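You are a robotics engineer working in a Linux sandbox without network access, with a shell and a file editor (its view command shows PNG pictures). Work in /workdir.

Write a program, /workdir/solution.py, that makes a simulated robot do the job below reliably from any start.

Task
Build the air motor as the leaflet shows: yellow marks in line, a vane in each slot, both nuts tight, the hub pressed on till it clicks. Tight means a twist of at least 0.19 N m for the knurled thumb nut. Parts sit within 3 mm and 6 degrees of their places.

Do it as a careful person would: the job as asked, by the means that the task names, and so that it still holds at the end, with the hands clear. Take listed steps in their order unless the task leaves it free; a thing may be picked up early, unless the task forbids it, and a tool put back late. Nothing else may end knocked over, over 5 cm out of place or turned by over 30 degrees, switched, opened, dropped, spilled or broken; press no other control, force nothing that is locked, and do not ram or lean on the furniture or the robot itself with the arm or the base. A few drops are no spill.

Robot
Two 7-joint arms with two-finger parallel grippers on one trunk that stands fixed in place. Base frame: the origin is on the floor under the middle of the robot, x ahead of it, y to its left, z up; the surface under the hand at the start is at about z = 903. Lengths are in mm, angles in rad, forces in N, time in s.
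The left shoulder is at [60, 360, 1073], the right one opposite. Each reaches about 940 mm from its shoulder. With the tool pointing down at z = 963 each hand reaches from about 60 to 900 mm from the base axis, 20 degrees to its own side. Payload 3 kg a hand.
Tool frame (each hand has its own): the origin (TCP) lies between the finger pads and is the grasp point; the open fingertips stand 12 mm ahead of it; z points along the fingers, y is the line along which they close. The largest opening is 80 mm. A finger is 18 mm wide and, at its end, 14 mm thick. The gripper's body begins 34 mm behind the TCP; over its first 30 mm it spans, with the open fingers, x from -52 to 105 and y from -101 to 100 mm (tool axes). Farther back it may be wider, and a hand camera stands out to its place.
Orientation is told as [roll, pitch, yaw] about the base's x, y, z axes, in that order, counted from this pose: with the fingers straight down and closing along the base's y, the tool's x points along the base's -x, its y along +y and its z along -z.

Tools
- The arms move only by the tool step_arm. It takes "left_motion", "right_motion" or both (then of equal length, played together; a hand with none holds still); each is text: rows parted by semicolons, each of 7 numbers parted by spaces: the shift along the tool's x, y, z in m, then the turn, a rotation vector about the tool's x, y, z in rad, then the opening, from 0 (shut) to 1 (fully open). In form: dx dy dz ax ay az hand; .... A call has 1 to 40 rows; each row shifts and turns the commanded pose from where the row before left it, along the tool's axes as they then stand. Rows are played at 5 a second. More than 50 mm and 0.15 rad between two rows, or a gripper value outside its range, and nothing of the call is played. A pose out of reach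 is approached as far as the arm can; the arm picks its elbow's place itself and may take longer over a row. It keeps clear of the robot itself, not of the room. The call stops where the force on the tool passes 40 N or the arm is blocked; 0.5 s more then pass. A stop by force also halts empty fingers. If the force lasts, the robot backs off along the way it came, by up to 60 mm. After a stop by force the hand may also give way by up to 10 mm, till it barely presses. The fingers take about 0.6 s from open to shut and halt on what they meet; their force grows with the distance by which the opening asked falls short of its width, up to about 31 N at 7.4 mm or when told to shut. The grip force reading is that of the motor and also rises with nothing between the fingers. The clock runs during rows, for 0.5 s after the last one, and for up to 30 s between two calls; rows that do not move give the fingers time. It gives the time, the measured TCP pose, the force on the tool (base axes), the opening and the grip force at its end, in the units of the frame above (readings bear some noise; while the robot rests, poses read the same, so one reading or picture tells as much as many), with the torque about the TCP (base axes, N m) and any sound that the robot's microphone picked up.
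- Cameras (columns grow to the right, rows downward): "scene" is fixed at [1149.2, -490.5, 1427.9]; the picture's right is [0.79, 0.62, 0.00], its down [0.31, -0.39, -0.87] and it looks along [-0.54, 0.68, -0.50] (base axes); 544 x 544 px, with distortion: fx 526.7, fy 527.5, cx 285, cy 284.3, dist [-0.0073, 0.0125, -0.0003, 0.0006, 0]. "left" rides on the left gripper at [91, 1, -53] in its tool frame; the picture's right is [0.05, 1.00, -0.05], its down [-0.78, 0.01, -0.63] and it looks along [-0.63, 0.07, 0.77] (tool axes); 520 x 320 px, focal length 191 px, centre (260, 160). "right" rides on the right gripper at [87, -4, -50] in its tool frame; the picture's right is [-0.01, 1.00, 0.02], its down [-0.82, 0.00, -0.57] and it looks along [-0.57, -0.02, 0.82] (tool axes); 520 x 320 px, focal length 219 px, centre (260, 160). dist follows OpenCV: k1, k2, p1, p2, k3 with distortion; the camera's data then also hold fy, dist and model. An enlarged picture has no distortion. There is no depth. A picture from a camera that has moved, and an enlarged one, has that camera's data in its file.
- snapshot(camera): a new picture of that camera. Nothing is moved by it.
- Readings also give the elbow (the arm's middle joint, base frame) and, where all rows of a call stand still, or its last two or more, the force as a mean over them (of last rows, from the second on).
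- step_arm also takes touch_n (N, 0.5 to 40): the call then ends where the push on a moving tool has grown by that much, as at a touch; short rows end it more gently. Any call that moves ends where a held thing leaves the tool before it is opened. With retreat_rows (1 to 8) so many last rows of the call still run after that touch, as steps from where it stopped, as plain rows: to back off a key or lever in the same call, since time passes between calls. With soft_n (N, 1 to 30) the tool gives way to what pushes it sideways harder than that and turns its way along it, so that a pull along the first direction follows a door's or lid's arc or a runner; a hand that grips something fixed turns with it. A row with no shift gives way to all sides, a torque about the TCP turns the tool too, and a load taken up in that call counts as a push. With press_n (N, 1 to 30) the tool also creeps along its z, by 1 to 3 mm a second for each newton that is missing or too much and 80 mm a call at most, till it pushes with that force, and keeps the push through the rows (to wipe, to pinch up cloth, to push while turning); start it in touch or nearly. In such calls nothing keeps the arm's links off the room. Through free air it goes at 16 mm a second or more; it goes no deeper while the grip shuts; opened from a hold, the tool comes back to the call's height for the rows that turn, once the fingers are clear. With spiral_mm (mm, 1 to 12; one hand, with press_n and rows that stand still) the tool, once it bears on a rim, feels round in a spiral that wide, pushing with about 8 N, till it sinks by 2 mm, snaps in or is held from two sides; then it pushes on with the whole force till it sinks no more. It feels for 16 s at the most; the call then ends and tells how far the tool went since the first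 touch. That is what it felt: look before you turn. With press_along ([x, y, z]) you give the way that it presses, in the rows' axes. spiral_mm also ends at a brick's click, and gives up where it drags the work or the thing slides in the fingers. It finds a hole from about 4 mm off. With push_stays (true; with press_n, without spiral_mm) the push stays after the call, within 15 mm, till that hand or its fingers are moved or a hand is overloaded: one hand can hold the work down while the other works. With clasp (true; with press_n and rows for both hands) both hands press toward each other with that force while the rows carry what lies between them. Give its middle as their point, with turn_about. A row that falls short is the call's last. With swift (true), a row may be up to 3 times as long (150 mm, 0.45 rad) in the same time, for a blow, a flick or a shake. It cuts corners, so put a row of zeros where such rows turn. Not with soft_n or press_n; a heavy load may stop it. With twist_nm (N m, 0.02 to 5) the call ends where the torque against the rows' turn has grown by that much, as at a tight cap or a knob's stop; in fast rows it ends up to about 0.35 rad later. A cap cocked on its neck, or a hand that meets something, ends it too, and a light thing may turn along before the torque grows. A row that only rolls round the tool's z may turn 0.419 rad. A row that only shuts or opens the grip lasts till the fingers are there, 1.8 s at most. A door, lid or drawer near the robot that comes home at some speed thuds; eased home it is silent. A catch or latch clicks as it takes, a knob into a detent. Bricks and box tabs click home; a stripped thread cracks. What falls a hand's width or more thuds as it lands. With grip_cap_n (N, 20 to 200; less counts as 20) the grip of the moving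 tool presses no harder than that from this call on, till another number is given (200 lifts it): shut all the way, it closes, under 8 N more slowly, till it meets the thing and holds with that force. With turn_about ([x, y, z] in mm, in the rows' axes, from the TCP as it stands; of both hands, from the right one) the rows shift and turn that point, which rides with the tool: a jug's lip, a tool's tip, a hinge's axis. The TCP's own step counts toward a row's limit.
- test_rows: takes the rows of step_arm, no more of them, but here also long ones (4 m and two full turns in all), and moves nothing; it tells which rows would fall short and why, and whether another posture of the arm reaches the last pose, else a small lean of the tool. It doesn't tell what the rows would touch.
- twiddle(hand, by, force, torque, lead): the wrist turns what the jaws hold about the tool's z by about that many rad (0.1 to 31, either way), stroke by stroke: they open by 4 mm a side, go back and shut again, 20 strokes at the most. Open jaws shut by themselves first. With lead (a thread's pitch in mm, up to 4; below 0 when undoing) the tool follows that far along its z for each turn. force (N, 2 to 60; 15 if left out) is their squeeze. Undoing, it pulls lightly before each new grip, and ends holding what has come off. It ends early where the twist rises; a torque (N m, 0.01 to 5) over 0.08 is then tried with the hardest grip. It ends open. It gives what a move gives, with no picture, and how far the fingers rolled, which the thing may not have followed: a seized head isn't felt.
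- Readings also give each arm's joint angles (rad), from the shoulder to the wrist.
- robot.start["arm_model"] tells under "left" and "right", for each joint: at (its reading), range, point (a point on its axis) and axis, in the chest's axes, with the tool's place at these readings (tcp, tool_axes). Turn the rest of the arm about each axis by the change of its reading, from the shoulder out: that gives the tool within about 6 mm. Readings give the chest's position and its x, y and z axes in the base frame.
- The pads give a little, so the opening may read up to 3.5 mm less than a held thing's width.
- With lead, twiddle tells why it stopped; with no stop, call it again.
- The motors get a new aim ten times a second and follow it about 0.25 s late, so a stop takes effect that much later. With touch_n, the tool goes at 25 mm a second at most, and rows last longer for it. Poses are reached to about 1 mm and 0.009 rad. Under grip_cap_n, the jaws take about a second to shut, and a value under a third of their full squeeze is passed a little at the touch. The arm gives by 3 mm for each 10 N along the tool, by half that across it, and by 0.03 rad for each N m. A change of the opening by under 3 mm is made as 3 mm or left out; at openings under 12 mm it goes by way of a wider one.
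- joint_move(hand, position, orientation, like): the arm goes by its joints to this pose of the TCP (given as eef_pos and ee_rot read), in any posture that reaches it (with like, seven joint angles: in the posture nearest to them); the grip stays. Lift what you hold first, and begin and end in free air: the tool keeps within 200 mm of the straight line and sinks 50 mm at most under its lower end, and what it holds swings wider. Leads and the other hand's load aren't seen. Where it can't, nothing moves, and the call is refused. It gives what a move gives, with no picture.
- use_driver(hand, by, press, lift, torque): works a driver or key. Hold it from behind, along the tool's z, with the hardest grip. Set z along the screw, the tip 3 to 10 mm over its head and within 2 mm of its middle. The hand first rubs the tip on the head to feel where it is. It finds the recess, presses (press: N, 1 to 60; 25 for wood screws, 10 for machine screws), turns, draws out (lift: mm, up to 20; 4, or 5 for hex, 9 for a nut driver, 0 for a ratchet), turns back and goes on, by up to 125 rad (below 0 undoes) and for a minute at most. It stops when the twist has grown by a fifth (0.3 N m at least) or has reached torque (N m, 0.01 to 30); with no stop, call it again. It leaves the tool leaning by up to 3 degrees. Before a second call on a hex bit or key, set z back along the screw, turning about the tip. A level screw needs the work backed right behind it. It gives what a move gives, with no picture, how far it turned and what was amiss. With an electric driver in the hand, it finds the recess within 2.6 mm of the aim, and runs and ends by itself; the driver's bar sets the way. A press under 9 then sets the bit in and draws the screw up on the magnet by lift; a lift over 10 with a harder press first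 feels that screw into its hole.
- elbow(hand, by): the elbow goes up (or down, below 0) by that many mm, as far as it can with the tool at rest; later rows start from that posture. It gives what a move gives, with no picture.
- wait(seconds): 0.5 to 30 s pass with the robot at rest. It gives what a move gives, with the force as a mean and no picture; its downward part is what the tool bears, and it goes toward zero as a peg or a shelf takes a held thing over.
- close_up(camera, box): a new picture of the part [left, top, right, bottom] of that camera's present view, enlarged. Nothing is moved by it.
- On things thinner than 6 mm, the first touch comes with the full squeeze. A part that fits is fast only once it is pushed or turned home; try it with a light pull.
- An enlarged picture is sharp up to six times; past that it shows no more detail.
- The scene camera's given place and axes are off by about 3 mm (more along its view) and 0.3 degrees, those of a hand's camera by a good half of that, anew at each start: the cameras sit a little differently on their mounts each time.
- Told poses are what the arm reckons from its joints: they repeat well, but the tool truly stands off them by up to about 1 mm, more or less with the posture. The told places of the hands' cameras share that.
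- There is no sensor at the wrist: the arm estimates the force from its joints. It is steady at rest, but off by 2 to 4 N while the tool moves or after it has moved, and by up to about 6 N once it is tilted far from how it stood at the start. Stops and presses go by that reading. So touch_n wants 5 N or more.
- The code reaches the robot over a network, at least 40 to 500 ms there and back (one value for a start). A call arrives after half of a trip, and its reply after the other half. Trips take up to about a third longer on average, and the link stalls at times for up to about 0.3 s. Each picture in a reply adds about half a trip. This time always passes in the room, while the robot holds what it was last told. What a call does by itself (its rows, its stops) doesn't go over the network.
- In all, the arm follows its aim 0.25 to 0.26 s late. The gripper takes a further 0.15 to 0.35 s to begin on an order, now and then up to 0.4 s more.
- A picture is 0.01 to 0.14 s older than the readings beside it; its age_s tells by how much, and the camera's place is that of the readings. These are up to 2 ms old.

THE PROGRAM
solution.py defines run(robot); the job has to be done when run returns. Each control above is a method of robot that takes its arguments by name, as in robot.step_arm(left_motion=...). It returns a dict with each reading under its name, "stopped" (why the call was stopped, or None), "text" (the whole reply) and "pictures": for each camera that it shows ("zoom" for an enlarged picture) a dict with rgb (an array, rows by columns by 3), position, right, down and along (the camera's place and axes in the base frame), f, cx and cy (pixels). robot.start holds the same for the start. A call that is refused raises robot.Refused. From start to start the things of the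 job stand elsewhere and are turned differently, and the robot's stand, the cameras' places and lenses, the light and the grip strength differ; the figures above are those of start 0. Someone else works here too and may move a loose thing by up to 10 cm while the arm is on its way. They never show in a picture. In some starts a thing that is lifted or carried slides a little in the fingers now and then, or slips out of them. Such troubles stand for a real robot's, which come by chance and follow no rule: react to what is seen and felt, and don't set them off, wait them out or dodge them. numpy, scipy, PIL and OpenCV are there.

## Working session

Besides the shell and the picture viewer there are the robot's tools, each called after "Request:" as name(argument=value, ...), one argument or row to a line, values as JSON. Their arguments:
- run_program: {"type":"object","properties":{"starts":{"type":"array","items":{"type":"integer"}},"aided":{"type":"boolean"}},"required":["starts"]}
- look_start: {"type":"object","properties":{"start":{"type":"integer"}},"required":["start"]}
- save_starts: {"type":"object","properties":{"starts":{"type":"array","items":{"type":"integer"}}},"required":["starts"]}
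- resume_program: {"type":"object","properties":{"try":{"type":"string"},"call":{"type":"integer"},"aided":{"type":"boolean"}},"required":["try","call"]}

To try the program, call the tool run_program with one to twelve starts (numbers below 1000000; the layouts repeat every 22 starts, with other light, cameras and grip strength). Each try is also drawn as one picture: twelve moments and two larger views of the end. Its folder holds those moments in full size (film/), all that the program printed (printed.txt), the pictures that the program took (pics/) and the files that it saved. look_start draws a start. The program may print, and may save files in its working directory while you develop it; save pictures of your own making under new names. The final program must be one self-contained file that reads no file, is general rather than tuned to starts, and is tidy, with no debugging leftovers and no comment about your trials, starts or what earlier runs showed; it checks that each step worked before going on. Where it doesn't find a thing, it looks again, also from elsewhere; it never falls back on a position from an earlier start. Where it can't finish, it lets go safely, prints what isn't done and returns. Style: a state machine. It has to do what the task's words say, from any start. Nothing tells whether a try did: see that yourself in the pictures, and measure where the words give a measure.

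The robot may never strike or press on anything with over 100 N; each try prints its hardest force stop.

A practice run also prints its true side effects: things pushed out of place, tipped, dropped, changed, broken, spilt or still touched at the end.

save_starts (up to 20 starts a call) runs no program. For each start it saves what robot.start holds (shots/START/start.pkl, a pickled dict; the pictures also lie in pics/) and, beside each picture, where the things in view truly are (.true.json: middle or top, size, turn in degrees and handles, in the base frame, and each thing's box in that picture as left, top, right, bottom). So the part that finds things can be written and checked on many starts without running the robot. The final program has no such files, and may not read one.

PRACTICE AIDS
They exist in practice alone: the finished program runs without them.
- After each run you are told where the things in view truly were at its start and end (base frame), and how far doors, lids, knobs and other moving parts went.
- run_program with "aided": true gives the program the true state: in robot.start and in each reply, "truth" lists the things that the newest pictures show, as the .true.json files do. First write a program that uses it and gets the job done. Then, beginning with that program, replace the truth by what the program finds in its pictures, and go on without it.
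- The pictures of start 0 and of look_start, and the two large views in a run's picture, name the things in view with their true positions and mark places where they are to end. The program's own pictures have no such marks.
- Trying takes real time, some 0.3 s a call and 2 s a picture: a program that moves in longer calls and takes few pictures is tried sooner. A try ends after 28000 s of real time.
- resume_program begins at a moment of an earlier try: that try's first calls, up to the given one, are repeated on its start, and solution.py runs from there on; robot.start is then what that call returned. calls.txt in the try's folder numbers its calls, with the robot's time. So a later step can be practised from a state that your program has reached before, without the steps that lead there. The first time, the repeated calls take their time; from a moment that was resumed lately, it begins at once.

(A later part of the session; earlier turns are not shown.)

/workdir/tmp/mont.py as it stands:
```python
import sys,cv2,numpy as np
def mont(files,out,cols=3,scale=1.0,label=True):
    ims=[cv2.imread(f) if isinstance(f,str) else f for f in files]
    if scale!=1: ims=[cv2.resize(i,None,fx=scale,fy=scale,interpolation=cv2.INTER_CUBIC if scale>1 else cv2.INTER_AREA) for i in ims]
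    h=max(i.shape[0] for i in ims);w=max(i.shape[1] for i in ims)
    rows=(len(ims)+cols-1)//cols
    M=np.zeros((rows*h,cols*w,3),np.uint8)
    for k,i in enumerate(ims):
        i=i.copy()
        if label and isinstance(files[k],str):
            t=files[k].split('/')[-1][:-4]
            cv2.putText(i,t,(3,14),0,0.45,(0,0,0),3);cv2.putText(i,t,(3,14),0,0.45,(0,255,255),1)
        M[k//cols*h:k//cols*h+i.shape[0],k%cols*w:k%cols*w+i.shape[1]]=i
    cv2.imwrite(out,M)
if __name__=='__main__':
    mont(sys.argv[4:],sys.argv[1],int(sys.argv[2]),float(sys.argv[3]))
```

```bash
cd /workdir && for r in runs/024_*; do echo $r $(ls -l --time-style=+%H:%M $r/ck | sort -k6 | awk '{print $6,$7}' | grep -E '_rise|_tighten' | head -2 | tr '\n' ' ') $(ls -l --time-style=+%H:%M $r/log.txt | awk '{print $6}'); done; grep -E 'Setback|CHECK|found|plan |left |heard|^==|INSPECT' runs/024_start2202/log.txt | cut -c1-200 | sed -n '18,150p'
```

```text
runs/024_start2200 09:32 0_rise.pkl 09:57 407_tighten.pkl 10:43
runs/024_start2201 09:32 0_rise.pkl 09:55 388_tighten.pkl 10:42
runs/024_start2202 09:32 0_rise.pkl 10:00 488_tighten.pkl 10:36
runs/024_start2207 09:32 0_rise.pkl 09:55 357_tighten.pkl 10:42
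runs/024_start2209 09:31 0_rise.pkl 09:52 321_tighten.pkl 10:37
runs/024_start2210 09:31 0_rise.pkl 09:51 317_tighten.pkl 10:38
runs/024_start2211 09:32 0_rise.pkl 09:57 379_tighten.pkl 10:34
runs/024_start2214 09:32 0_rise.pkl 09:53 312_tighten.pkl 10:43
== carry (lower bearing) call 69 cpu 78
== insert (lower bearing) call 71 cpu 79
  left insert 0.6
== press (lower bearing) call 76 cpu 79
  #79 153s step l 12r {'touch_n': 8.0} p[714.4 -15.1 964.5] F[ 0.6 -0.6  1.1] T[ 0.06  0.25 -0.07] w16.2 g0 q[ 0.22  1.19 -0.27] stopped in row 12 (left hand): touch
  #80 155s step l 4r {'touch_n': 8.0} p[714.4 -15.3 964.5] F[ 1.1 -0.7  1.1] T[ 0.13  0.25 -0.09] w16.2 g0 q[ 0.22  1.19 -0.27] stopped in row 4 (left hand): touch
  left press 5.7
  #81 161s step l 30r {'touch_n': 30} p[714.5 -15.9 958.9] F[-0.2  0.   3.2] T[ 0.25  0.28 -0.06] w16.2 g0 q[ 0.22  1.2  -0.27] stopped in row 27 (left hand): touch
== check (lower bearing) call 82 cpu 79
CHECK lower bearing sup 0.86 paint 1.00 [ 0.11 -0.15 -0.19] tilt 0.3
== inspect (rotor) call 86 cpu 81
  found rotor 2s 0.70 [866. -65. 924.] t90
  fit015 INSPECT rotor 0.70
== plan (rotor) call 90 cpu 83
  plan 0.9s right cost 3.07 grip 0.00 at[ 1.5   0.   61.82] z[-0.5   0.   -0.87] pick 2.16 z[ 0.43 -0.02 -0.9 ] x[ 0.9  -0.03  0.43]
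== grasp (rotor) call 90 cpu 84
  left grasp 0.7
Setback in GRASP: the part sits badly between the fingers
== recover (rotor) call 98 cpu 85
== carry (rotor) call 99 cpu 85
  left lay_down 3.7
== inspect (rotor) call 104 cpu 86
  found rotor 2s 0.62 [842. -70. 924.] t91
  fit020 INSPECT rotor 0.62
== plan (rotor) call 108 cpu 89
  plan 0.7s right cost 0.99 grip 0.00 at[-0.39  0.   62.19] z[ 0.13  0.   -0.99] pick 0.86 z[ 0.14  0.   -0.99] x[0.99 0.02 0.14]
== grasp (rotor) call 108 cpu 89
  left grasp -0.3
Setback in GRASP: the fingers missed the part
== recover (rotor) call 112 cpu 89
== inspect (rotor) call 114 cpu 89
  found rotor 1s 0.61 [846. -70. 925.] t91
  fit022 INSPECT rotor 0.61
== plan (rotor) call 118 cpu 91
  plan 0.6s right cost 1.02 grip 0.00 at[-0.39  0.   62.19] z[ 0.13  0.   -0.99] pick 0.90 z[ 0.14  0.   -0.99] x[0.99 0.02 0.14]
== grasp (rotor) call 118 cpu 92
  left grasp -0.2
Setback in GRASP: the fingers missed the part
== recover (rotor) call 122 cpu 92
== inspect (rotor) call 124 cpu 92
  found rotor 2s 0.59 [848. -70. 925.] t91
  fit024 INSPECT rotor 0.59
== plan (rotor) call 128 cpu 95
  plan 0.7s right cost 1.05 grip 0.00 at[-0.39  0.   62.19] z[ 0.13  0.   -0.99] pick 0.93 z[ 0.14  0.   -0.99] x[0.99 0.02 0.14]
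== grasp (rotor) call 128 cpu 95
  left grasp -0.3
== carry (rotor) call 134 cpu 96
Setback in CARRY: the right arm was stopped in row 16 (right hand): the force on the tool passed its limit at 40 N (the readings are from after the stop); the commanded pose is now the measured one
== recover (rotor) call 135 cpu 96
== carry (rotor) call 136 cpu 96
Setback in CARRY: the right arm fell short
== recover (rotor) call 139 cpu 96
== carry (rotor) call 140 cpu 96
  #141 339s step r 16r  p[ 657.9 -169.5 1000.1] F[-2.9 -0.7 -1.8] T[ 0.3  -0.16 -0.11] w0.0 g20 q[ 0.59  1.52 -2.18] stopped in row 12 (right hand): the held thing left the tool; the commanded pose is
Setback in CARRY: the right arm was stopped in row 12 (right hand): the held thing left the tool; the commanded pose is now the measured one
== recover (rotor) call 141 cpu 97
== survey (rotor) call 143 cpu 97
  found cylinder 0s 
  found plate 3s 0.93 [ 739. -199.  931.] t0 | 0.39 [ 739. -164.  930.] t2 | 0.22 [601.  23. 925.] t6
  found bearing 2s 0.25 [ 589. -157.  927.] t4 | 0.24 [ 672. -292.  913.] t18 | 0.22 [ 670. -290.  921.] t7 | 0.16 [ 656. -206.  930.] t21 | 0.16 [ 594. -155.  920.] t12 | 0.15 [612. -79. 921.] t9
  found hub 5s 0.68 [ 591. -262.  927.] t89 | 0.15 [ 580. -262.  929.] t8 | 0.11 [ 590. -267.  912.] t84 | 0.10 [808. -78. 918.] t87 | 0.10 [803. -84. 925.] t94 | 0.09 [ 600. -268.  927.] t4
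  found vane 2s 0.59 [624. -18. 935.] t1 | 0.55 [601. -85. 935.] t1 | 0.35 [ 695. -278.  935.] t3 | 0.29 [ 757. -277.  934.] t1 | 0.27 [ 742. -277.  934.] t2 | 0.27 [ 637. -278.  935.] t2
  found rotor 17s 0.71 [ 666. -186.  936.] t90 | 0.59 [ 665. -209.  935.] t90 | 0.33 [738.  -7. 969.] t89
  found nut 4s 0.86 [ 591. -157.  924.] t3 | 0.81 [ 673. -293.  913.] t4 | 0.57 [ 672. -292.  922.] t22 | 0.38 [611. -37. 924.] t84 | 0.33 [614.   6. 925.] t90 | 0.28 [611. -79. 923.] t95
== inspect (rotor) call 161 cpu 132
  found rotor 2s 0.79 [ 666. -186.  936.] t90
  fit029 INSPECT rotor 0.79
== plan (rotor) call 165 cpu 135
  plan 0.4s right cost 0.61 grip 0.00 at[-0.39  0.   62.19] z[ 0.13  0.   -0.99] pick 0.46 z[-0.01 -0.13 -0.99] x[-0.06 -0.99  0.13]
== grasp (rotor) call 165 cpu 135
  left grasp -0.2
== carry (rotor) call 171 cpu 135
== set_down (rotor) call 173 cpu 136
  left lay_down 0.2
== inspect (rotor) call 176 cpu 136
  found rotor 1s 0.81 [ 614. -215.  953.] t26
  fit036 INSPECT rotor 0.81
== plan (rotor) call 180 cpu 138
  plan 0.5s right cost 0.58 grip 0.00 at[-0.78  0.   62.12] z[ 0.26  0.   -0.97] pick 0.23 z[-0.1  -0.17 -0.98] x[-0.5  -0.84  0.2 ]
== grasp (rotor) call 180 cpu 139
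  left grasp -0.1
== carry (rotor) call 186 cpu 139
== insert (rotor) call 188 cpu 139
  left insert 0.3
== check (rotor) call 193 cpu 139
CHECK rotor sup 0.67 paint 1.00 [ 0.37 -0.2   0.46] tilt 0.2
== inspect (cylinder) call 197 cpu 140
  found cylinder 1s 0.77 [797. 180. 936.] t0
  fit046 INSPECT cylinder 0.77
== plan (cylinder) call 202 cpu 142
  plan 0.6s left cost 6.39 grip 2.00 at[-1.04  0.   26.73] z[ 0.13  0.   -0.99] pick 2.68 z[ 0.06  0.3  -0.95] x[-0.97 -0.2  -0.13]
== grasp (cylinder) call 202 cpu 143
  left grasp -0.4
Setback in GRASP: the fingers missed the part
== recover (cylinder) call 206 cpu 143
== inspect (cylinder) call 208 cpu 143
  found cylinder 2s 0.76 [797. 180. 936.] t0
  fit048 INSPECT cylinder 0.76
== plan (cylinder) call 212 cpu 145
  plan 0.6s left cost 6.69 grip 2.00 at[-1.04  0.   26.73] z[ 0.13  0.   -0.99] pick 2.98 z[ 0.06  0.3  -0.95] x[-0.96 -0.23 -0.13]
== grasp (cylinder) call 212 cpu 146
  left grasp -0.9
Setback in GRASP: the fingers missed the part
== recover (cylinder) call 216 cpu 146
== inspect (cylinder) call 218 cpu 146
  found cylinder 1s 0.79 [796. 179. 936.] t0
  fit050 INSPECT cylinder 0.79
== plan (cylinder) call 222 cpu 148
  plan 0.6s left cost 6.39 grip 2.00 at[-1.04  0.   26.73] z[ 0.13  0.   -0.99] pick 2.68 z[ 0.04  0.3  -0.95] x[-0.95 -0.27 -0.13]
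== grasp (cylinder) call 222 cpu 148
  left grasp -0.4
== carry (cylinder) call 228 cpu 149
== insert (cylinder) call 230 cpu 149
  left insert 0.2
== check (cylinder) call 235 cpu 149
CHECK cylinder sup 0.82 paint 0.57 [-0.15 -0.38 -0.41] tilt 0.6
== inspect (vane 1) call 239 cpu 150
  found vane 1s 0.92 [596.  42. 935.] t0
  fit060 INSPECT vane 0.92
== plan (vane 1) call 243 cpu 152
== turn_rotor (vane 1) call 243 cpu 152
  left turn_rotor -0.3
== plan (vane 1) call 249 cpu 152
  plan 0.4s right cost 0.38 grip 0.00 at[ 3.29  0.   39.9 ] z[ 0.  0. -1.] pick 0.26 z[ 0.   -0.01 -1.  ] x[ 0.23 -0.97  0.01]
== grasp (vane 1) call 249 cpu 152
  left grasp -0.3
== carry (vane 1) call 256 cpu 153
== insert (vane 1) call 258 cpu 153
  left insert -0.0
== check (vane 1) call 263 cpu 153
CHECK vane 1 sup 0.65 paint 0.86 [-1.38  0.2  -0.7 ] tilt 0.3
== inspect (vane 2) call 267 cpu 154
  found vane 0s 0.84 [624. -19. 936.] t0
```

```bash
cd /workdir && awk '/== grasp \(rotor\) call 90/,/== survey \(rotor\)/' runs/024_start2202/log.txt | grep -v '^  found' | cut -c1-190 | awk 'NR<22 || (NR>24 && NR<34) || NR>60'; awk '/== grasp \(cylinder\) call 202/,/== recover/' runs/024_start2202/log.txt | cut -c1-190
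```

```text
== grasp (rotor) call 90 cpu 84
  #91 195s step l 35r  p[ 399.1  449.6 1289.8] F[-0.1 -0.1  1.9] T[ 0.04 -0.03  0.1 ] w79.2 g0 q[-0.24  2.08 -0.09] 
  #92 204s step r 40r  p[ 886.   -86.1 1009.8] F[2.5 0.  1.7] T[0.18 0.27 0.01] w22.8 g0 q[ 0.16  0.66 -2.52] 
  #93 205s step r 4r  p[885.9 -66.6 960.3] F[2.1 1.9 0.4] T[ 0.07  0.18 -0.11] w22.8 g0 q[ 0.17  0.68 -2.6 ] 
  fit016 grasp ['rotor'] sup 0.73 d[0.31 0.02 0.17] r[-0.15  0.22 -0.31] at[865.93 -64.98 923.98] tilt 89.8
  #95 209s step r 14r {'touch_n': 8.0} p[887.  -66.8 927.5] F[ 0.3 -0.2  3.2] T[0.17 0.16 0.26] w22.8 g0 q[ 0.16  0.67 -2.58] 
  left grasp 0.7
  #96 211s step r 2r  p[886.9 -67.1 926.1] F[-0.5  0.7  2.2] T[0.11 0.24 0.19] w10.9 g29 q[ 0.16  0.67 -2.58] 
  #97 214s step r 12r  p[ 886.6  -67.7 1000.9] F[ 1.   0.6 -3.4] T[ 0.17 -0.1  -0.24] w10.9 g29 q[ 0.04  0.53 -2.66] 
  fit017 measure_held ['rotor'] sup 0.24 d[-0.22  0.63 -0.02] r[-1.72  1.62  0.55] at[871.47 -66.2  991.78] tilt 52.0
  fit018 measure_held ['rotor'] sup 0.13 d[-0.5   0.04 -0.39] r[ 1.25  1.51 -0.89] at[885.32 -67.54 976.27] tilt 3.1
  fit019 measure_held ['rotor'] sup 0.35 d[-1.32  0.01 -0.26] r[-1.06  4.13  1.46] at[864.18 -65.26 998.35] tilt 85.5
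Setback in GRASP: the part sits badly between the fingers
== recover (rotor) call 98 cpu 85
  #99 216s step r 5r  p[ 885.6  -66.7 1008. ] F[ 1.7  0.7 -2.3] T[ 0.13  0.   -0.15] w10.9 g29 q[ 0.03  0.43 -2.67] right hand out of reach, approached as far as the arm can: row 2 (row 2: t
== carry (rotor) call 99 cpu 85
  #100 219s step r 5r  p[884.7 -67.  967.8] F[ 0.7  2.4 -2. ] T[-0.01 -0.01 -0.22] w10.9 g29 q[ 0.26  0.69 -2.57] 
  #101 220s step r 2r  p[886.8 -65.9 998. ] F[ 3.1  1.1 -0.9] T[ 0.12  0.33 -0.12] w10.9 g29 q[ 0.27  0.53 -2.61] 
  #102 227s step r 29r {'touch_n': 8.0} p[886.5 -65.7 930.4] F[2.1 1.1 3.7] T[0.21 0.17 0.1 ] w10.9 g29 q[ 0.26  0.67 -2.56] 
  left lay_down 3.7
  #103 228s step r 2r  p[886.4 -65.8 930.4] F[0.2 0.5 0.7] T[0.1  0.09 0.03] w17.8 g1 q[ 0.26  0.67 -2.56] 
  #107 242s step r 28r  p[ 796.7 -144.5 1026.1] F[0.9 1.  1.3] T[0.09 0.2  0.02] w79.9 g0 q[-0.14  0.95  1.03] 
  fit020 INSPECT rotor 0.62
== plan (rotor) call 108 cpu 89
  plan 0.7s right cost 0.99 grip 0.00 at[-0.39  0.   62.19] z[ 0.13  0.   -0.99] pick 0.86 z[ 0.14  0.   -0.99] x[0.99 0.02 0.14]
== grasp (rotor) call 108 cpu 89
  #109 253s step r 35r  p[819.8 -70.5 962.2] F[ 0.8 -0.8  1.4] T[0.21 0.18 0.06] w22.8 g0 q[ 0.39  0.87 -2.64] 
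  fit021 grasp ['rotor'] sup 0.55 d[ 0.05  0.15 -0.07] r[-0.05  0.21  0.36] at[842.46 -70.13 924.34] tilt 90.4
  #111 257s step r 14r {'touch_n': 8.0} p[819.8 -70.5 926.9] F[ 0.2 -0.1  1.8] T[0.21 0.1  0.13] w22.8 g0 q[ 0.39  0.92 -2.64] 
  left grasp -0.3
== grasp (rotor) call 128 cpu 95
  #129 313s step r 35r  p[826.  -70.9 962.1] F[0.8 1.5 0.2] T[0.   0.17 0.16] w22.4 g0 q[ 0.4   0.81 -2.67] 
  fit025 grasp ['rotor'] sup 0.54 d[-0.26  0.34 -0.14] r[0.1  0.28 0.36] at[847.71 -70.08 924.49] tilt 90.4
  #131 317s step r 15r {'touch_n': 8.0} p[825.3 -70.7 927. ] F[0.9 1.3 0.8] T[0.12 0.15 0.21] w22.4 g0 q[ 0.39  0.86 -2.65] 
  left grasp -0.3
  #132 318s step r 2r  p[825.4 -70.6 927.1] F[1.4 2.  0.3] T[0.1  0.12 0.03] w10.6 g29 q[ 0.4   0.85 -2.66] 
  #133 322s step r 12r  p[ 825.2  -70.9 1002.4] F[ 0.7  0.4 -4.3] T[ 0.2   0.16 -0.11] w10.6 g28 q[ 0.4   0.69 -2.69] 
  fit026 measure_held ['rotor'] sup 0.73 d[-0.21 -0.13  0.29] r[0.65 1.38 1.96] at[843.47 -70.06 988.19] tilt 44.9
  fit027 measure_held ['rotor'] sup 0.22 d[1.5  1.55 0.03] r[-5.38  0.86  0.37] at[833.   -72.03 978.15] tilt 17.3
  fit028 measure_held ['rotor'] sup 0.09 d[ 0.76 -1.33  0.71] r[ 3.72 -3.24 -0.91] at[848.25 -68.84 999.07] tilt 87.4
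== carry (rotor) call 134 cpu 96
  #135 326s step r 16r  p[ 711.7  -11.7 1028.8] F[-2.1 -0.4 -3.6] T[ 0.21 -0.17 -0.02] w10.6 g29 q[ 0.59  1.02 -1.81] stopped in row 16 (right hand): the force on the tool passed its limit a
Setback in CARRY: the right arm was stopped in row 16 (right hand): the force on the tool passed its limit at 40 N (the readings are from after the stop); the commanded pose is now the measu
== recover (rotor) call 135 cpu 96
  #136 328s step r 6r  p[ 712.7  -12.1 1064.1] F[-3.   0.2 -5.5] T[ 0.19 -0.12 -0.22] w10.6 g29 q[ 0.59  0.93 -1.78] 
== carry (rotor) call 136 cpu 96
  #137 331s step r 9r  p[ 711.7  -12.6 1021.5] F[-3.8  0.   5.9] T[ 0.22 -0.05  0.07] w10.6 g29 q[ 0.59  1.02 -1.82] 
  #138 332s step r 2r  p[ 711.7  -13.1 1021.5] F[-6.3  0.4 13.2] T[0.16 0.11 0.04] w10.6 g29 q[ 0.59  1.03 -1.83] 
  #139 333s step r 2r  p[ 711.9  -13.1 1021.5] F[-6.8  0.4 20. ] T[0.08 0.2  0.02] w10.6 g29 q[ 0.59  1.03 -1.83] 
Setback in CARRY: the right arm fell short
== recover (rotor) call 139 cpu 96
  #140 335s step r 6r  p[ 712.8  -13.7 1043.6] F[-0.9 -0.1 -2.6] T[ 0.15 -0.03 -0.15] w10.6 g29 q[ 0.59  1.   -1.8 ] 
== carry (rotor) call 140 cpu 96
  #141 339s step r 16r  p[ 657.9 -169.5 1000.1] F[-2.9 -0.7 -1.8] T[ 0.3  -0.16 -0.11] w0.0 g20 q[ 0.59  1.52 -2.18] stopped in row 12 (right hand): the held thing left the tool; the command
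Setback in CARRY: the right arm was stopped in row 12 (right hand): the held thing left the tool; the commanded pose is now the measured one
== recover (rotor) call 141 cpu 97
  #142 340s step r 2r  p[ 658.6 -169.7 1000.3] F[-3.  -0.4 -1.3] T[ 0.32 -0.12 -0.17] w9.9 g0 q[ 0.59  1.51 -2.17] 
  #143 342s step r 5r  p[ 658.  -169.8 1035.4] F[-0.5 -1.2 -1.9] T[ 0.31  0.11 -0.15] w9.9 g0 q[ 0.6   1.47 -2.15] 
== survey (rotor) call 143 cpu 97
== grasp (cylinder) call 202 cpu 143
  #203 510s step l 31r  p[796.1 177.1 977.6] F[ 0.2 -2.3  1.8] T[0.17 0.16 0.16] w69.3 g0 q[-0.26  1.1   0.55] 
  fit047 grasp ['cylinder'] sup 0.80 d[ 0.06  0.33 -0.19] r[-0.16  0.06  0.06] at[797.4  180.05 935.56] tilt 0.3
  #205 514s step l 14r {'touch_n': 8.0} p[796.3 177.3 942.9] F[ 0.1 -2.2  3.1] T[0.17 0.18 0.03] w69.3 g0 q[-0.26  1.14  0.57] 
  left grasp -0.4
  #206 516s step l 4r  p[796.8 175.8 946.8] F[ 1.  -4.5  6.7] T[0.06 0.02 0.16] w56.4 g29 q[-0.25  1.14  0.56] 
Setback in GRASP: the fingers missed the part
== recover (cylinder) call 206 cpu 143
```

```bash
cd /workdir && python3 tmp/mont.py tmp/m.png 3 1 runs/024_start2202/fits/{016,017,018,019,021,026,027,028}.jpg
```

```text
(no output)
```

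View /workdir/tmp/m.png

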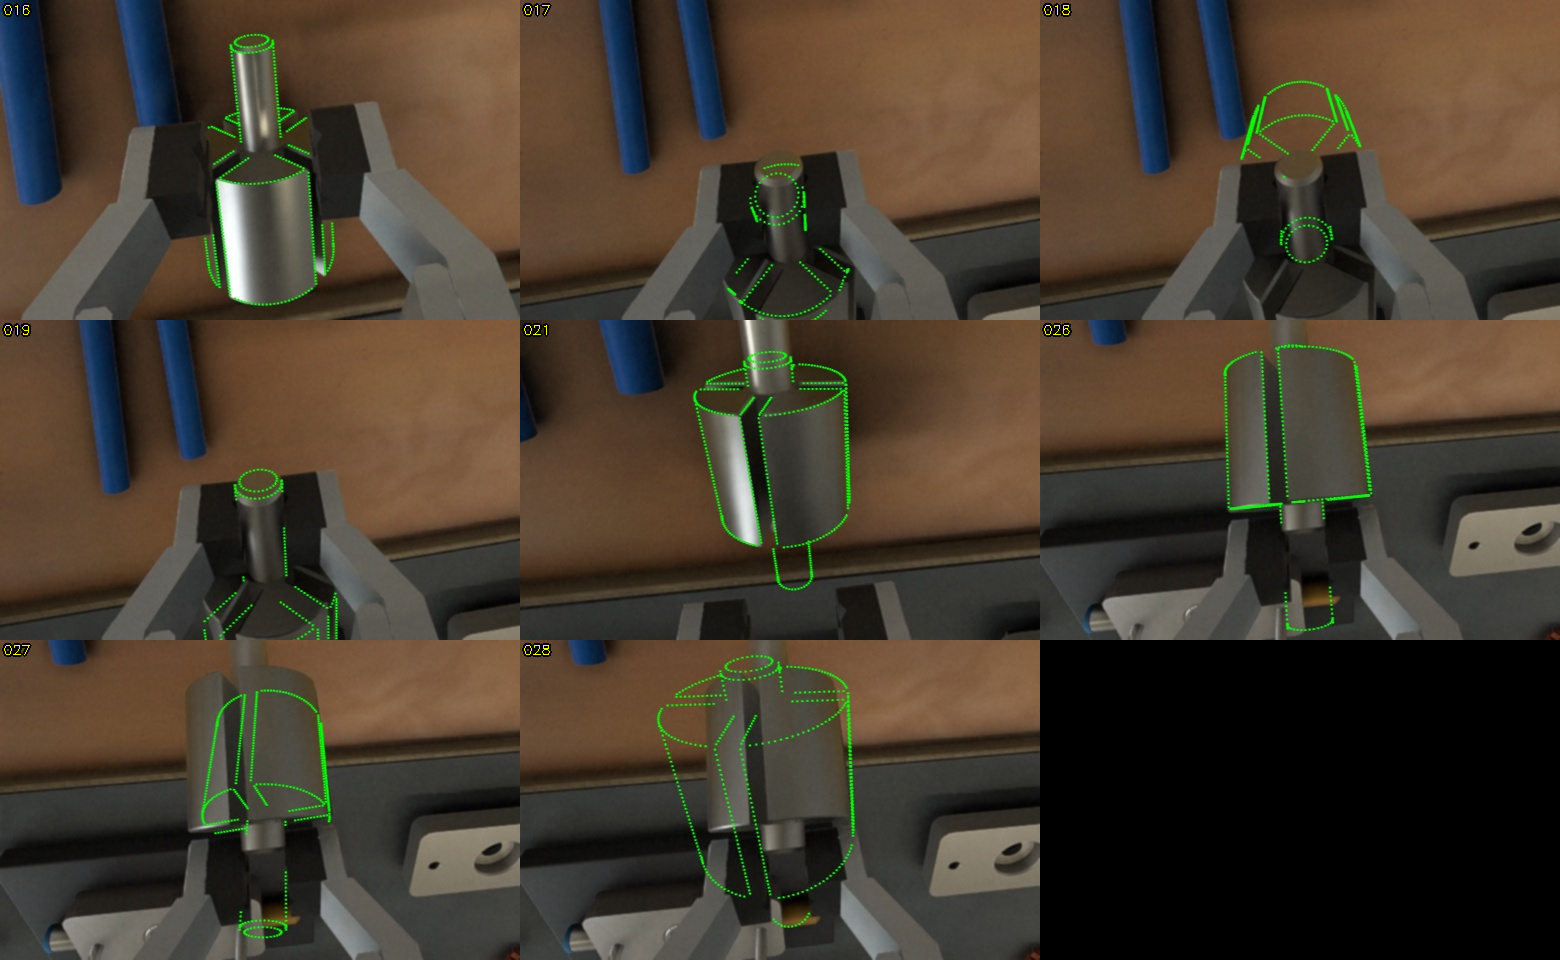

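```bash
cd /workdir && awk '/== inspect \(rotor\)/,/== inspect \(cylinder\)/' runs/024_start2200/log.txt | grep -v '^  found' | cut -c1-170 | head -60; echo; grep -B12 -A30 'Setback' runs/024_start2200/log.txt | grep -v '^  #' | cut -c1-200
```

```text
== inspect (rotor) call 85 cpu 80
  #86 178s step r 40r  p[ 410.5 -444.6 1289.5] F[-0.8  0.1 -0.2] T[ 0.19 -0.25 -0.13] w79.5 g0 q[ 0.09  2.06 -0.35] 
  #87 179s step r 3r  p[ 398.8 -448.8 1289.5] F[-0.5  0.  -0.9] T[ 0.23 -0.22 -0.13] w79.5 g0 q[ 0.09  2.09 -0.32] 
  #88 186s step l 34r  p[ 765.7   61.7 1023.4] F[-0.3 -2.1 -0.5] T[ 0.2  -0.1   0.04] w80.0 g0 q[ 0.16  0.98 -1.39] 
  #90 190s step l 14r  p[ 804.3    3.8 1007.7] F[-0.6 -1.5  0.1] T[-0.04  0.02 -0.16] w80.0 g0 q[ 0.29  0.91 -2.54] 
  fit015 INSPECT rotor 0.80
== plan (rotor) call 91 cpu 84
  plan 1.1s left cost 1.98 grip 0.00 at[ 1.15  0.   61.07] z[-0.38  0.   -0.92] pick 1.43 z[ 0.3  -0.17 -0.94] x[0.95 0.05 0.3 ]
== grasp (rotor) call 91 cpu 85
  #92 197s step l 8r  p[873.4  78.7 960.5] F[ 0.9 -1.6  1.2] T[ 0.03 -0.02 -0.23] w23.5 g0 q[ 0.36  0.8  -2.71] 
  fit016 grasp ['rotor'] sup 0.84 d[-0.12  0.39  0.06] r[0.14 0.09 0.06] at[852.31  78.48 922.5 ] tilt 90.1
  #94 201s step l 15r {'touch_n': 8.0} p[872.5  78.9 925.1] F[ 0.7 -2.2  0.7] T[0.16 0.06 0.04] w23.5 g0 q[ 0.35  0.81 -2.71] 
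  left grasp -0.2
  #95 203s step l 2r  p[872.5  78.9 925.3] F[-0.4 -2.   0.9] T[0.16 0.04 0.03] w10.8 g25 q[ 0.35  0.81 -2.71] 
  #96 206s step l 12r  p[872.9  79.  999.8] F[ 0.5 -1.6 -2.7] T[ 0.04 -0.12 -0.16] w10.8 g25 q[ 0.36  0.7  -2.72] 
  fit017 measure_held ['rotor'] sup 0.36 d[ 0.45 -0.03 -0.23] r[ 0.38 -1.73  0.12] at[857.59  77.6  991.88] tilt 56.4
  fit018 measure_held ['rotor'] sup 0.07 d[ 0.21 -0.29  0.12] r[ 1.54 -0.79  0.16] at[872.02  75.07 975.92] tilt 10.3
  fit019 measure_held ['rotor'] sup 0.83 d[0.41 0.01 0.49] r[0.26 0.25 0.11] at[853.26  78.47 997.07] tilt 89.9
== carry (rotor) call 97 cpu 85
  #98 215s step l 34r  p[639.4 186.8 957. ] F[-0.5 -0.5 -2.2] T[ 0.03 -0.05  0.03] w10.8 g25 q[-0.18  1.65  0.71] 
  fit020 measure_held ['rotor'] sup 0.77 d[-1.01 -0.03 -1.42] r[-0.15 -5.19  0.08] at[654.51 195.95 954.54] tilt 87.1
  fit021 measure_held ['rotor'] sup 0.87 d[ 0.27 -0.   -0.02] r[-0.13  0.32 -0.01] at[655.93 196.86 954.22] tilt 89.5
== set_down (rotor) call 99 cpu 86
  #100 218s step l 9r {'touch_n': 8.0} p[639.3 186.7 936.5] F[-0.3 -1.1 -2.7] T[0.22 0.   0.1 ] w10.8 g24 q[-0.18  1.67  0.72] 
  left lay_down 0.0
  #101 219s step l 2r  p[639.3 186.8 936.5] F[-0.6 -1.  -0.5] T[ 0.23 -0.06  0.05] w17.8 g0 q[-0.18  1.67  0.72] 
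  #102 221s step l 8r  p[639.  186.8 981.4] F[-0.1 -1.8 -0.9] T[ 0.28  0.03 -0.2 ] w17.8 g0 q[-0.18  1.63  0.73] 
== inspect (rotor) call 102 cpu 86
  #103 224s step l 7r  p[ 714.5  130.5 1035.4] F[ 0.6 -2.   1.1] T[ 0.11 -0.11 -0.02] w79.8 g0 q[-0.14  1.49  0.56] 
  #105 228s step l 16r  p[ 589.7  138.7 1035.1] F[ 0.5 -2.1  1.2] T[0.25 0.05 0.  ] w79.8 g0 q[ 0.06  2.02 -0.9 ] 
  fit022 INSPECT rotor 0.81
== plan (rotor) call 106 cpu 89
  plan 0.7s left cost 0.96 grip 0.00 at[-0.78  0.   61.19] z[ 0.26  0.   -0.97] pick 0.66 z[-0.08  0.15 -0.98] x[0.86 0.5  0.01]
== grasp (rotor) call 106 cpu 89
  #107 235s step l 14r  p[637.7 185.7 970.8] F[ 0.7 -1.5  1.2] T[ 0.15  0.   -0.05] w23.5 g0 q[ 0.12  1.86 -2.19] 
  fit023 grasp ['rotor'] sup 0.74 d[0.16 0.14 0.2 ] r[-0.13  0.16 -0.21] at[656.3  197.06 933.68] tilt 90.2
  #109 239s step l 14r {'touch_n': 8.0} p[637.2 185.8 936.7] F[ 0.  -1.3  0.8] T[ 0.22 -0.01  0.09] w23.5 g0 q[ 0.09  1.89 -2.18] 
  left grasp 0.1
  #110 240s step l 2r  p[637.1 185.7 936.7] F[ 0.2 -0.7  0.6] T[ 0.24 -0.04  0.11] w10.5 g25 q[ 0.09  1.89 -2.19] 
  #111 243s step l 12r  p[ 637.4  186.2 1011.8] F[ 0.5 -1.5 -3. ] T[ 0.09  0.12 -0.18] w10.5 g25 q[ 0.1   1.81 -2.22] 
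  fit024 measure_held ['rotor'] sup 0.85 d[-0.06 -0.21  0.43] r[0.02 0.01 0.3 ] at[ 656.42  197.68 1008.64] tilt 89.9
  fit025 measure_held ['rotor'] sup 0.08 d[-0.05  0.23  0.06] r[ 1.12 -0.28  0.15] at[640.32 192.23 988.41] tilt 18.2
  fit026 measure_held ['rotor'] sup 0.85 d[-0.06 -0.21  0.43] r[0.02 0.01 0.3 ] at[ 656.42  197.68 1008.64] tilt 89.9
== carry (rotor) call 112 cpu 90
  #113 246s step l 4r  p[ 637.5  185.7 1006.4] F[ 1.1 -1.8 -1.7] T[ 0.12  0.11 -0.05] w10.5 g25 q[ 0.1   1.82 -2.21] 
  #114 253s step l 29r {'touch_n': 8.0} p[637.7 185.5 936.7] F[-1.3 -0.9 -1.2] T[ 0.1  -0.06  0.11] w10.5 g25 q[ 0.1   1.88 -2.18] 
  left lay_down 0.4
  #115 254s step l 2r  p[637.8 185.5 936.8] F[-0.5 -1.2  0.1] T[ 0.08 -0.07  0.08] w17.5 g0 q[ 0.1   1.88 -2.17] 
  #116 257s step l 8r  p[637.8 185.4 981.4] F[-0.4 -2.2 -0.3] T[ 0.14 -0.03 -0.15] w17.5 g0 q[ 0.11  1.84 -2.19] 
== inspect (rotor) call 116 cpu 91
  #117 259s step l 7r  p[ 573.1  225.  1034.9] F[ 0.1 -1.8  0.5] T[ 0.27  0.02 -0.07] w79.5 g0 q[ 0.09  2.18 -2.1 ] 
  #119 264s step l 20r  p[ 650.8  108.7 1035. ] F[ 0.3 -0.8  1.2] T[ 0.1   0.03 -0.07] w79.5 g0 q[ 0.05  1.74 -0.11] 
  fit027 INSPECT rotor 0.81
== plan (rotor) call 120 cpu 94
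  plan 0.9s left cost 0.96 grip 0.00 at[-0.78  0.   61.19] z[ 0.26  0.   -0.97] pick 0.68 z[-0.09  0.15 -0.98] x[ 0.86  0.51 -0.  ]
== grasp (rotor) call 120 cpu 95
  #121 274s step l 21r  p[638.1 185.7 971.4] F[-0.5 -0.8  0.2] T[ 0.14 -0.05 -0.04] w22.8 g0 q[ 0.2   1.85 -2.17] 
  fit028 grasp ['rotor'] sup 0.70 d[0.06 0.36 0.22] r[-0.1  -0.02 -0.11] at[656.67 197.29 933.5 ] tilt 89.9
  #123 277s step l 14r {'touch_n': 8.0} p[638.5 185.8 936.4] F[ 0.3 -0.8  0. ] T[0.21 0.01 0.16] w22.8 g0 q[ 0.19  1.87 -2.15] 
  left grasp -0.1

  left grasp -0.3
  fit036 measure_held ['rotor'] sup 0.47 d[-0.09  0.15  0.15] r[-1.44  0.11 -0.82] at[ 649.75  196.68 1008.83] tilt 86.2
  fit037 measure_held ['rotor'] sup 0.03 d[-0.29  0.15 -0.23] r[1.14 3.82 0.15] at[640.1  196.45 987.81] tilt 11.5
  fit038 measure_held ['rotor'] sup 0.74 d[ 0.08 -0.34  0.05] r[0.1  0.02 0.16] at[ 655.86  196.16 1008.87] tilt 90.2
== carry (rotor) call 141 cpu 100
  fit039 measure_held ['rotor'] sup 0.76 d[ 0.69 -0.02 -0.47] r[ 1.52  0.19 -0.28] at[657.82 197.56 969.04] tilt 23.9
  fit040 measure_held ['rotor'] sup 0.75 d[0.81 0.02 1.77] r[ 1.31  4.43 -0.22] at[658.08 197.6  970.18] tilt 23.6
== carry (rotor) call 143 cpu 101
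Setback in CARRY: the left arm was stopped in row 5 (left hand): the held thing left the tool; the commanded pose is now the measured one
== recover (rotor) call 144 cpu 101
== survey (rotor) call 146 cpu 101
  found cylinder 2s 0.89 [705. 268. 934.] t0 | 0.11 [750. 278. 933.] t2 | 0.03 [643. 263. 932.] t13
  found plate 3s 0.32 [623.  27. 933.] t14 | 0.22 [594. 188. 925.] t9 | 0.21 [594. 132. 924.] t11
  found bearing 2s 0.85 [607. 215. 924.] t4 | 0.47 [679. 153. 920.] t13 | 0.25 [601. 149. 925.] t28 | 0.24 [604.   9. 924.] t10 | 0.23 [571.  77. 924.] t15 | 0.19 [605.  92. 922.] t9
  found hub 6s 0.67 [749. 181. 925.] t90 | 0.14 [742. 172. 935.] t15 | 0.12 [741. 189. 931.] t18 | 0.07 [614.  25. 930.] t5 | 0.06 [622.  33. 930.] t22 | 0.04 [600. 104. 930.] t3
  found vane 1s 0.86 [617.  29. 936.] t2 | 0.77 [597.  68. 934.] t1 | 0.62 [598. 108. 934.] t1 | 0.58 [676. 288. 931.] t6 | 0.47 [706. 295. 931.] t7 | 0.15 [669. 287. 921.] t7
  found rotor 13s 0.69 [616. 175. 933.] t90 | 0.61 [638. 169. 933.] t89 | 0.26 [744.  14. 939.] t93
  found nut 3s 0.67 [573.  77. 923.] t10 | 0.37 [678. 151. 925.] t26 | 0.37 [602.   9. 923.] t11 | 0.31 [681. 153. 916.] t3 | 0.30 [604.  93. 923.] t65 | 0.30 [603.  51. 923.] t65
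== inspect (rotor) call 164 cpu 135
  found rotor 1s 0.82 [616. 175. 934.] t90
  fit041 INSPECT rotor 0.82
== plan (rotor) call 168 cpu 137
  plan 0.5s left cost 1.33 grip 0.15 at[-0.39  0.   66.82] z[ 0.13  0.   -0.99] pick 1.05 z[ 0.17  0.14 -0.98] x[ 0.96 -0.25  0.13]
== grasp (rotor) call 168 cpu 137
  fit042 grasp ['rotor'] sup 0.67 d[-0.01  0.1   0.33] r[-0.18  0.18 -0.14] at[615.98 174.74 933.89] tilt 90.2
  left grasp -0.0
```

```bash
cd /workdir && grep -E 'Setback|CHECK|plan |left |heard|^== (ins|gra|sur|tig)|INSPECT|grasp|measure' runs/024_start2211/log.txt | cut -c1-170 | awk '/inspect \(nut 1\)/,0' | head -70; grep -n Setback runs/024_start2211/log.txt | head -3 | cut -c1-150; grep -B8 -A8 Setback runs/024_start2207/log.txt | cut -c1-170
```

```text
== inspect (nut 1) call 360 cpu 136
  fit128 INSPECT nut 0.59
== plan (nut 1) call 364 cpu 137
  plan 0.2s right cost 0.15 grip 0.00 at[-0.    0.   14.37] z[ 0.  0. -1.] pick 0.08 z[-0.01  0.03 -1.  ] x[-0.94 -0.34 -0.  ]
== grasp (nut 1) call 364 cpu 137
  fit129 grasp ['nut'] sup 0.72 d[-0.75  2.29  0.1 ] r[ 0.   -0.23 -0.03] at[ 686.78 -145.81  921.39] tilt 1.8
  left grasp -0.1
  fit130 measure_held ['nut'] sup 0.27 d[-0.12 -0.07 -0.12] r[-0.18 -0.23  0.03] at[ 691.22 -143.34  957.22] tilt 35.6
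  fit131 measure_held ['nut'] sup 0.46 d[-0.    1.56 -0.1 ] r[ 1.57  0.09 -0.  ] at[ 686.36 -143.34  956.73] tilt 0.2
  fit132 measure_held ['nut'] sup 0.37 d[-0.78  1.31 -0.08] r[3.85 0.05 0.01] at[ 687.68 -143.41  956.01] tilt 2.1
  fit133 measure_held ['nut'] sup 0.75 d[ 1.35  0.88 -0.69] r[ 1.38  0.22 -0.01] at[ 708.91   36.99 1034.92] tilt 1.4
  fit134 measure_held ['nut'] sup 0.75 d[ 1.35  0.88 -0.69] r[ 1.38  0.22 -0.01] at[ 708.91   36.99 1034.92] tilt 1.4
== insert (nut 1) call 373 cpu 138
  left insert 7.7
== tighten (nut 1) call 379 cpu 138
  left tighten 0.3
CHECK nut 1 sup 0.25 paint 0.99 [-0.6  -2.41  2.77] tilt 0.5
CHECK nut 1 sup 0.18 paint 0.97 [-0.05 -1.52  1.4 ] tilt 1.1
Setback in CHECK: the part is not in its place
== survey (nut 1) call 575 cpu 142
== inspect (nut 1) call 594 cpu 147
  fit141 INSPECT nut 0.73
== plan (nut 1) call 598 cpu 148
  plan 0.2s left cost 0.07 grip 0.00 at[-0.    0.   14.37] z[ 0.  0. -1.] pick 0.05 z[ 0.01  0.02 -1.  ] x[0.87 0.5  0.02]
== grasp (nut 1) call 598 cpu 148
  fit142 grasp ['nut'] sup 0.85 d[ 0.53 -0.23 -0.01] r[-0.09 -0.07 -0.01] at[ 706.23   35.33 1011.38] tilt 1.3
  left grasp -0.8
  #603 1312s step l 7r  p[ 706.7   35.4 1052.9] F[1.8 0.1 0.1] T[-0.11  0.24 -0.15] w0.0 g35 q[ 0.41  1.26 -2.02] stopped in row 6 (left hand): the held thing left the to
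Setback in GRASP: the left arm was stopped in row 6 (left hand): the held thing left the tool; the commanded pose is now the measured one
== survey (nut 1) call 605 cpu 149
== inspect (nut 1) call 624 cpu 155
  fit143 INSPECT nut 0.46
== inspect (nut 1) call 628 cpu 156
  fit144 INSPECT nut 0.45
== inspect (nut 1) call 632 cpu 157
  fit145 INSPECT nut 1.04
== plan (nut 1) call 636 cpu 159
  plan 0.3s None
  plan 0.2s right cost 3.06 grip 0.00 at[-3.17  0.   12.8 ] z[ 0.79  0.   -0.61] pick 1.20 z[ 0.58  0.12 -0.81] x[0.79 0.16 0.59]
  plan 0.3s right cost 3.18 grip 0.00 at[-2.83  0.   13.19] z[ 0.71  0.   -0.71] pick 1.63 z[ 0.68  0.14 -0.72] x[0.71 0.15 0.69]
  plan 0.2s right cost 3.07 grip 0.00 at[-3.17  0.   12.8 ] z[ 0.79  0.   -0.61] pick 1.20 z[ 0.58  0.12 -0.81] x[0.79 0.16 0.59]
== grasp (nut 1) call 636 cpu 160
  fit146 grasp ['nut'] sup 0.26 d[-1.55  0.24  0.04] r[-0.    0.01 -0.02] at[ 547.63 -139.09  914.81] tilt 88.6
Setback in GRASP: the part is not where it was
== inspect (nut 1) call 639 cpu 160
  fit147 INSPECT nut 1.01
== plan (nut 1) call 643 cpu 161
  plan 0.3s None
  plan 0.2s right cost 3.11 grip 0.00 at[-3.17  0.   12.8 ] z[ 0.79  0.   -0.61] pick 1.24 z[ 0.59  0.11 -0.8 ] x[0.79 0.15 0.6 ]
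  plan 0.4s left cost 3.30 grip 0.00 at[-3.17  0.   12.8 ] z[ 0.79  0.   -0.61] pick 1.27 z[ 0.59  0.11 -0.8 ] x[0.79 0.15 0.6 ]
  plan 0.2s right cost 3.15 grip 0.00 at[-3.17  0.   12.8 ] z[ 0.79  0.   -0.61] pick 1.24 z[ 0.59  0.11 -0.8 ] x[0.79 0.15 0.6 ]
== grasp (nut 1) call 643 cpu 162
  fit148 grasp ['nut'] sup 0.51 d[0.   0.93 0.04] r[ 0.02 -0.09  0.17] at[ 554.1  -141.56  913.94] tilt 89.6
  left grasp 0.4
  fit149 measure_held ['nut'] sup 0.42 d[ 0.01 -0.03  0.32] r[-1.57  1.25  0.35] at[ 553.61 -142.24  952.47] tilt 78.8
  fit150 measure_held ['nut'] sup 0.39 d[ 0.54  0.72 -0.  ] r[-2.48 -0.43  0.82] at[ 554.28 -142.88  949.27] tilt 89.1
  fit151 measure_held ['nut'] sup 0.38 d[ 0.44  0.65 -0.01] r[-2.25 -0.35  0.74] at[ 554.15 -142.92  948.86] tilt 89.2
Setback in GRASP: the part sits badly between the fingers
  fit152 measure_held ['nut'] sup 0.43 d[ 0.11  0.05 -0.55] r[-0.03 -0.47  0.  ] at[ 605.09 -109.13  945.64] tilt 7.8
  fit153 measure_held ['nut'] sup 0.37 d[ 0.51  0.49 -0.1 ] r[-3.36 -0.06  1.09] at[ 604.   -108.98  943.46] tilt 20.5
  fit154 measure_held ['nut'] sup 0.51 d[-0.09  0.19  0.04] r[-0.39  0.21  0.08] at[ 601.96 -109.3   944.72] tilt 20.0
  fit155 measure_held ['nut'] sup 0.51 d[ 0.96  0.36 -0.29] r[-0.09  0.92  0.02] at[ 603.53 -109.12  944.37] tilt 20.7
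  left lay_down 2.7
== inspect (nut 1) call 657 cpu 163
  fit156 INSPECT nut 0.75
== plan (nut 1) call 661 cpu 165
  plan 0.2s right cost 0.06 grip 0.00 at[-0.    0.   14.37] z[ 0.  0. -1.] pick 0.02 z[-0.  0. -1.] x[-0.94 -0.35  0.  ]
== grasp (nut 1) call 661 cpu 165
  fit157 grasp ['nut'] sup 0.83 d[ 0.42 -0.47  0.13] r[ 0.1 -0.2 -0. ] at[ 597.19 -108.57  922.84] tilt 0.3
  left grasp 0.3
46:Setback in GRASP: the part is not where it was
59:Setback in GRASP: the part is not where it was
72:Setback in GRASP: the part is not where it was
  plan 0.4s None
  plan 0.4s None
  plan 0.2s None
  plan 0.1s None
  plan 0.2s None
  plan 0.1s None
  plan 0.2s None
  plan 0.1s None
Setback in PLAN: no hand can take the part
== recover (cylinder) call 111 cpu 104
  #112 255s step r 5r  p[ 756.5  -18.5 1044.4] F[ 0.6 -1.4  0.6] T[ 0.14  0.02 -0.07] w80.1 g0 q[-0.06  0.93  1.63] 
== inspect (cylinder) call 112 cpu 104
  #113 264s step r 40r  p[ 774.7  -29.5 1007.2] F[ 1.8 -2.7  0.1] T[0.35 0.26 0.16] w80.1 g0 q[ 0.53  1.28 -2.73] 
  #114 266s step r 2r  p[ 774.9  -29.5 1006.5] F[ 0.2 -2.2  1.3] T[0.29 0.04 0.22] w80.1 g0 q[ 0.53  1.28 -2.73] 
  #116 275s step r 40r  p[ 756.5  -17.4 1010.4] F[-1.2  0.7  0.3] T[-0.1  -0.11 -0.02] w80.1 g0 q[-0.06  1.01  1.62] 
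  found cylinder 2s 0.87 [813.  63. 924.] t0
  fit026 INSPECT cylinder 0.87
```

```bash
cd /workdir && sed -n '1,8p;36,110p' runs/024_start2211/log.txt | grep -v '^  #' | cut -c1-170; for r in runs/024_*; do echo $r $(grep calibrate $r/log.txt | cut -c20-60); done; python3 tmp/mont.py tmp/m.png 3 1 runs/024_start2211/fits/{001,002,005,129,131,146,148,150,157}.jpg
```

```text
== rise (lower bearing) call 0 cpu 0
  fit001 calibrate [] sup 0.79 d[-0.22 -0.31  0.05] r[ 0.08  0.   -0.06] at[ 518.38  189.62 1288.45] tilt 179.9
  fit002 calibrate [] sup 0.44 d[ 0.24 -0.37 -0.72] r[-0.02  0.01  0.  ] at[ 522.44 -194.22 1292.28] tilt 180.0
== find_base (lower bearing) call 4 cpu 1
== inspect (lower bearing) call 59 cpu 80
  found bearing 1s 0.67 [593. 197. 920.] t3
  fit004 INSPECT bearing 0.67
== plan (lower bearing) call 63 cpu 82
  plan 0.4s right cost 0.88 grip 0.00 at[-0.    0.   15.02] z[ 0.  0. -1.] pick 0.10 z[-0.   -0.06 -1.  ] x[ 0.94  0.33 -0.02]
== grasp (lower bearing) call 63 cpu 82
  fit005 grasp ['bearing'] sup 0.15 d[-0.1   0.33 -0.01] r[ 0.02 -0.03  0.01] at[592.55 197.12 920.06] tilt 3.5
Setback in GRASP: the part is not where it was
== recover (lower bearing) call 65 cpu 82
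== inspect (lower bearing) call 66 cpu 82
  found bearing 1s 0.70 [593. 197. 920.] t3
  fit006 INSPECT bearing 0.70
== plan (lower bearing) call 70 cpu 84
  plan 0.3s right cost 0.83 grip 0.00 at[-0.    0.   15.02] z[ 0.  0. -1.] pick 0.07 z[ 0.01 -0.06 -1.  ] x[ 0.22 -0.97  0.06]
== grasp (lower bearing) call 70 cpu 84
  fit007 grasp ['bearing'] sup 0.17 d[-0.07  0.22  0.01] r[ 0.   -0.01 -0.  ] at[592.54 197.21 920.36] tilt 3.3
Setback in GRASP: the part is not where it was
== recover (lower bearing) call 72 cpu 84
== inspect (lower bearing) call 73 cpu 84
  found bearing 1s 0.69 [592. 196. 920.] t4
  fit008 INSPECT bearing 0.69
== plan (lower bearing) call 77 cpu 86
  plan 0.5s right cost 0.88 grip 0.00 at[-0.    0.   15.02] z[ 0.  0. -1.] pick 0.11 z[-0.01 -0.06 -1.  ] x[ 0.93  0.36 -0.03]
== grasp (lower bearing) call 77 cpu 86
  fit009 grasp ['bearing'] sup 0.27 d[-1.4  -1.52  0.13] r[-0.   -0.05  0.02] at[591.09 194.67 920.32] tilt 3.5
Setback in GRASP: the part is not where it was
== recover (lower bearing) call 79 cpu 87
== inspect (lower bearing) call 80 cpu 87
  found bearing 1s 0.67 [593. 197. 920.] t4
  fit010 INSPECT bearing 0.67
== plan (lower bearing) call 84 cpu 88
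  plan 0.4s right cost 0.83 grip 0.00 at[-0.    0.   15.02] z[ 0.  0. -1.] pick 0.07 z[ 0.01 -0.06 -1.  ] x[ 0.07 -1.    0.06]
== grasp (lower bearing) call 84 cpu 89
  fit011 grasp ['bearing'] sup 0.23 d[-0.3   0.05  0.  ] r[-0.01 -0.04  0.01] at[592.34 197.16 919.78] tilt 3.6
Setback in GRASP: the part is not where it was
== recover (lower bearing) call 86 cpu 89
== inspect (lower bearing) call 87 cpu 89
  found bearing 1s 0.68 [592. 196. 920.] t4
  fit012 INSPECT bearing 0.68
== plan (lower bearing) call 91 cpu 90
  plan 0.5s left cost 0.89 grip 0.00 at[-0.    0.   15.02] z[ 0.  0. -1.] pick 0.11 z[-0.02 -0.06 -1.  ] x[-0.38  0.93 -0.05]
== grasp (lower bearing) call 91 cpu 91
  fit013 grasp ['bearing'] sup 0.59 d[-0.77 -3.12  0.29] r[ 0.05  0.02 -0.02] at[591.52 193.04 920.63] tilt 3.7
  left grasp 0.6
  fit014 measure_held ['bearing'] sup 0.86 d[ 0.18  0.14 -0.25] r[-1.73 -0.87 -0.15] at[590.02 195.66 958.61] tilt 0.9
  fit015 measure_held ['bearing'] sup 0.87 d[ 1.19  0.15 -1.57] r[-1.55  1.38  0.04] at[590.58 194.19 957.61] tilt 1.9
  fit016 measure_held ['bearing'] sup 0.78 d[ 0.65  0.36 -2.08] r[-1.41  0.73  0.03] at[590.73 193.67 957.26] tilt 2.3
== carry (lower bearing) call 98 cpu 91
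  fit017 measure_held ['bearing'] sup 0.82 d[-0.68  0.    0.06] r[-0.34 -2.12 -0.18] at[707.27  76.65 961.96] tilt 1.9
  fit018 measure_held ['bearing'] sup 0.80 d[ 0.92  0.01 -0.68] r[-0.23  1.32 -0.14] at[707.83  76.04 961.43] tilt 1.3
== insert (lower bearing) call 100 cpu 92
runs/024_start2200 [] sup 0.86 d[ 0.07 -0.08 0.13] r[ 0.13 [] sup 0.86 d[ 0.4 -0.35 -0.08] r[-0.11
runs/024_start2201 [] sup 0.77 d[-0.11 -0.36 -0.04] r[-0.02 [] sup 0.74 d[-0.29 -0.24 0.31] r[ 0.03
runs/024_start2202 [] sup 0.76 d[ 0.05 -0.37 -0.22] r[ 0.06 [] sup 0.76 d[-0.16 -0.21 -0.17] r[ 0.01
runs/024_start2207 [] sup 0.74 d[0.12 0.22 0.26] r[ 0.05 -0. [] sup 0.79 d[ 0.15 -0.42 -0.24] r[ 0.01
runs/024_start2209 [] sup 0.82 d[ 0.04 -0.31 0.25] r[-0.01 [] sup 0.78 d[ 0.31 -0.26 -0.25] r[-0.06
runs/024_start2210 [] sup 0.77 d[-0.3 -0.16 0.08] r[ 0.12 [] sup 0.83 d[-0.07 -0.1 0.38] r[ 0.02
runs/024_start2211 [] sup 0.79 d[-0.22 -0.31 0.05] r[ 0.08 [] sup 0.44 d[ 0.24 -0.37 -0.72] r[-0.02
runs/024_start2214 [] sup 0.82 d[-0.19 -0.09 0.18] r[-0.03 [] sup 0.82 d[ 0.22 0.21 -0.28] r[-0.
```

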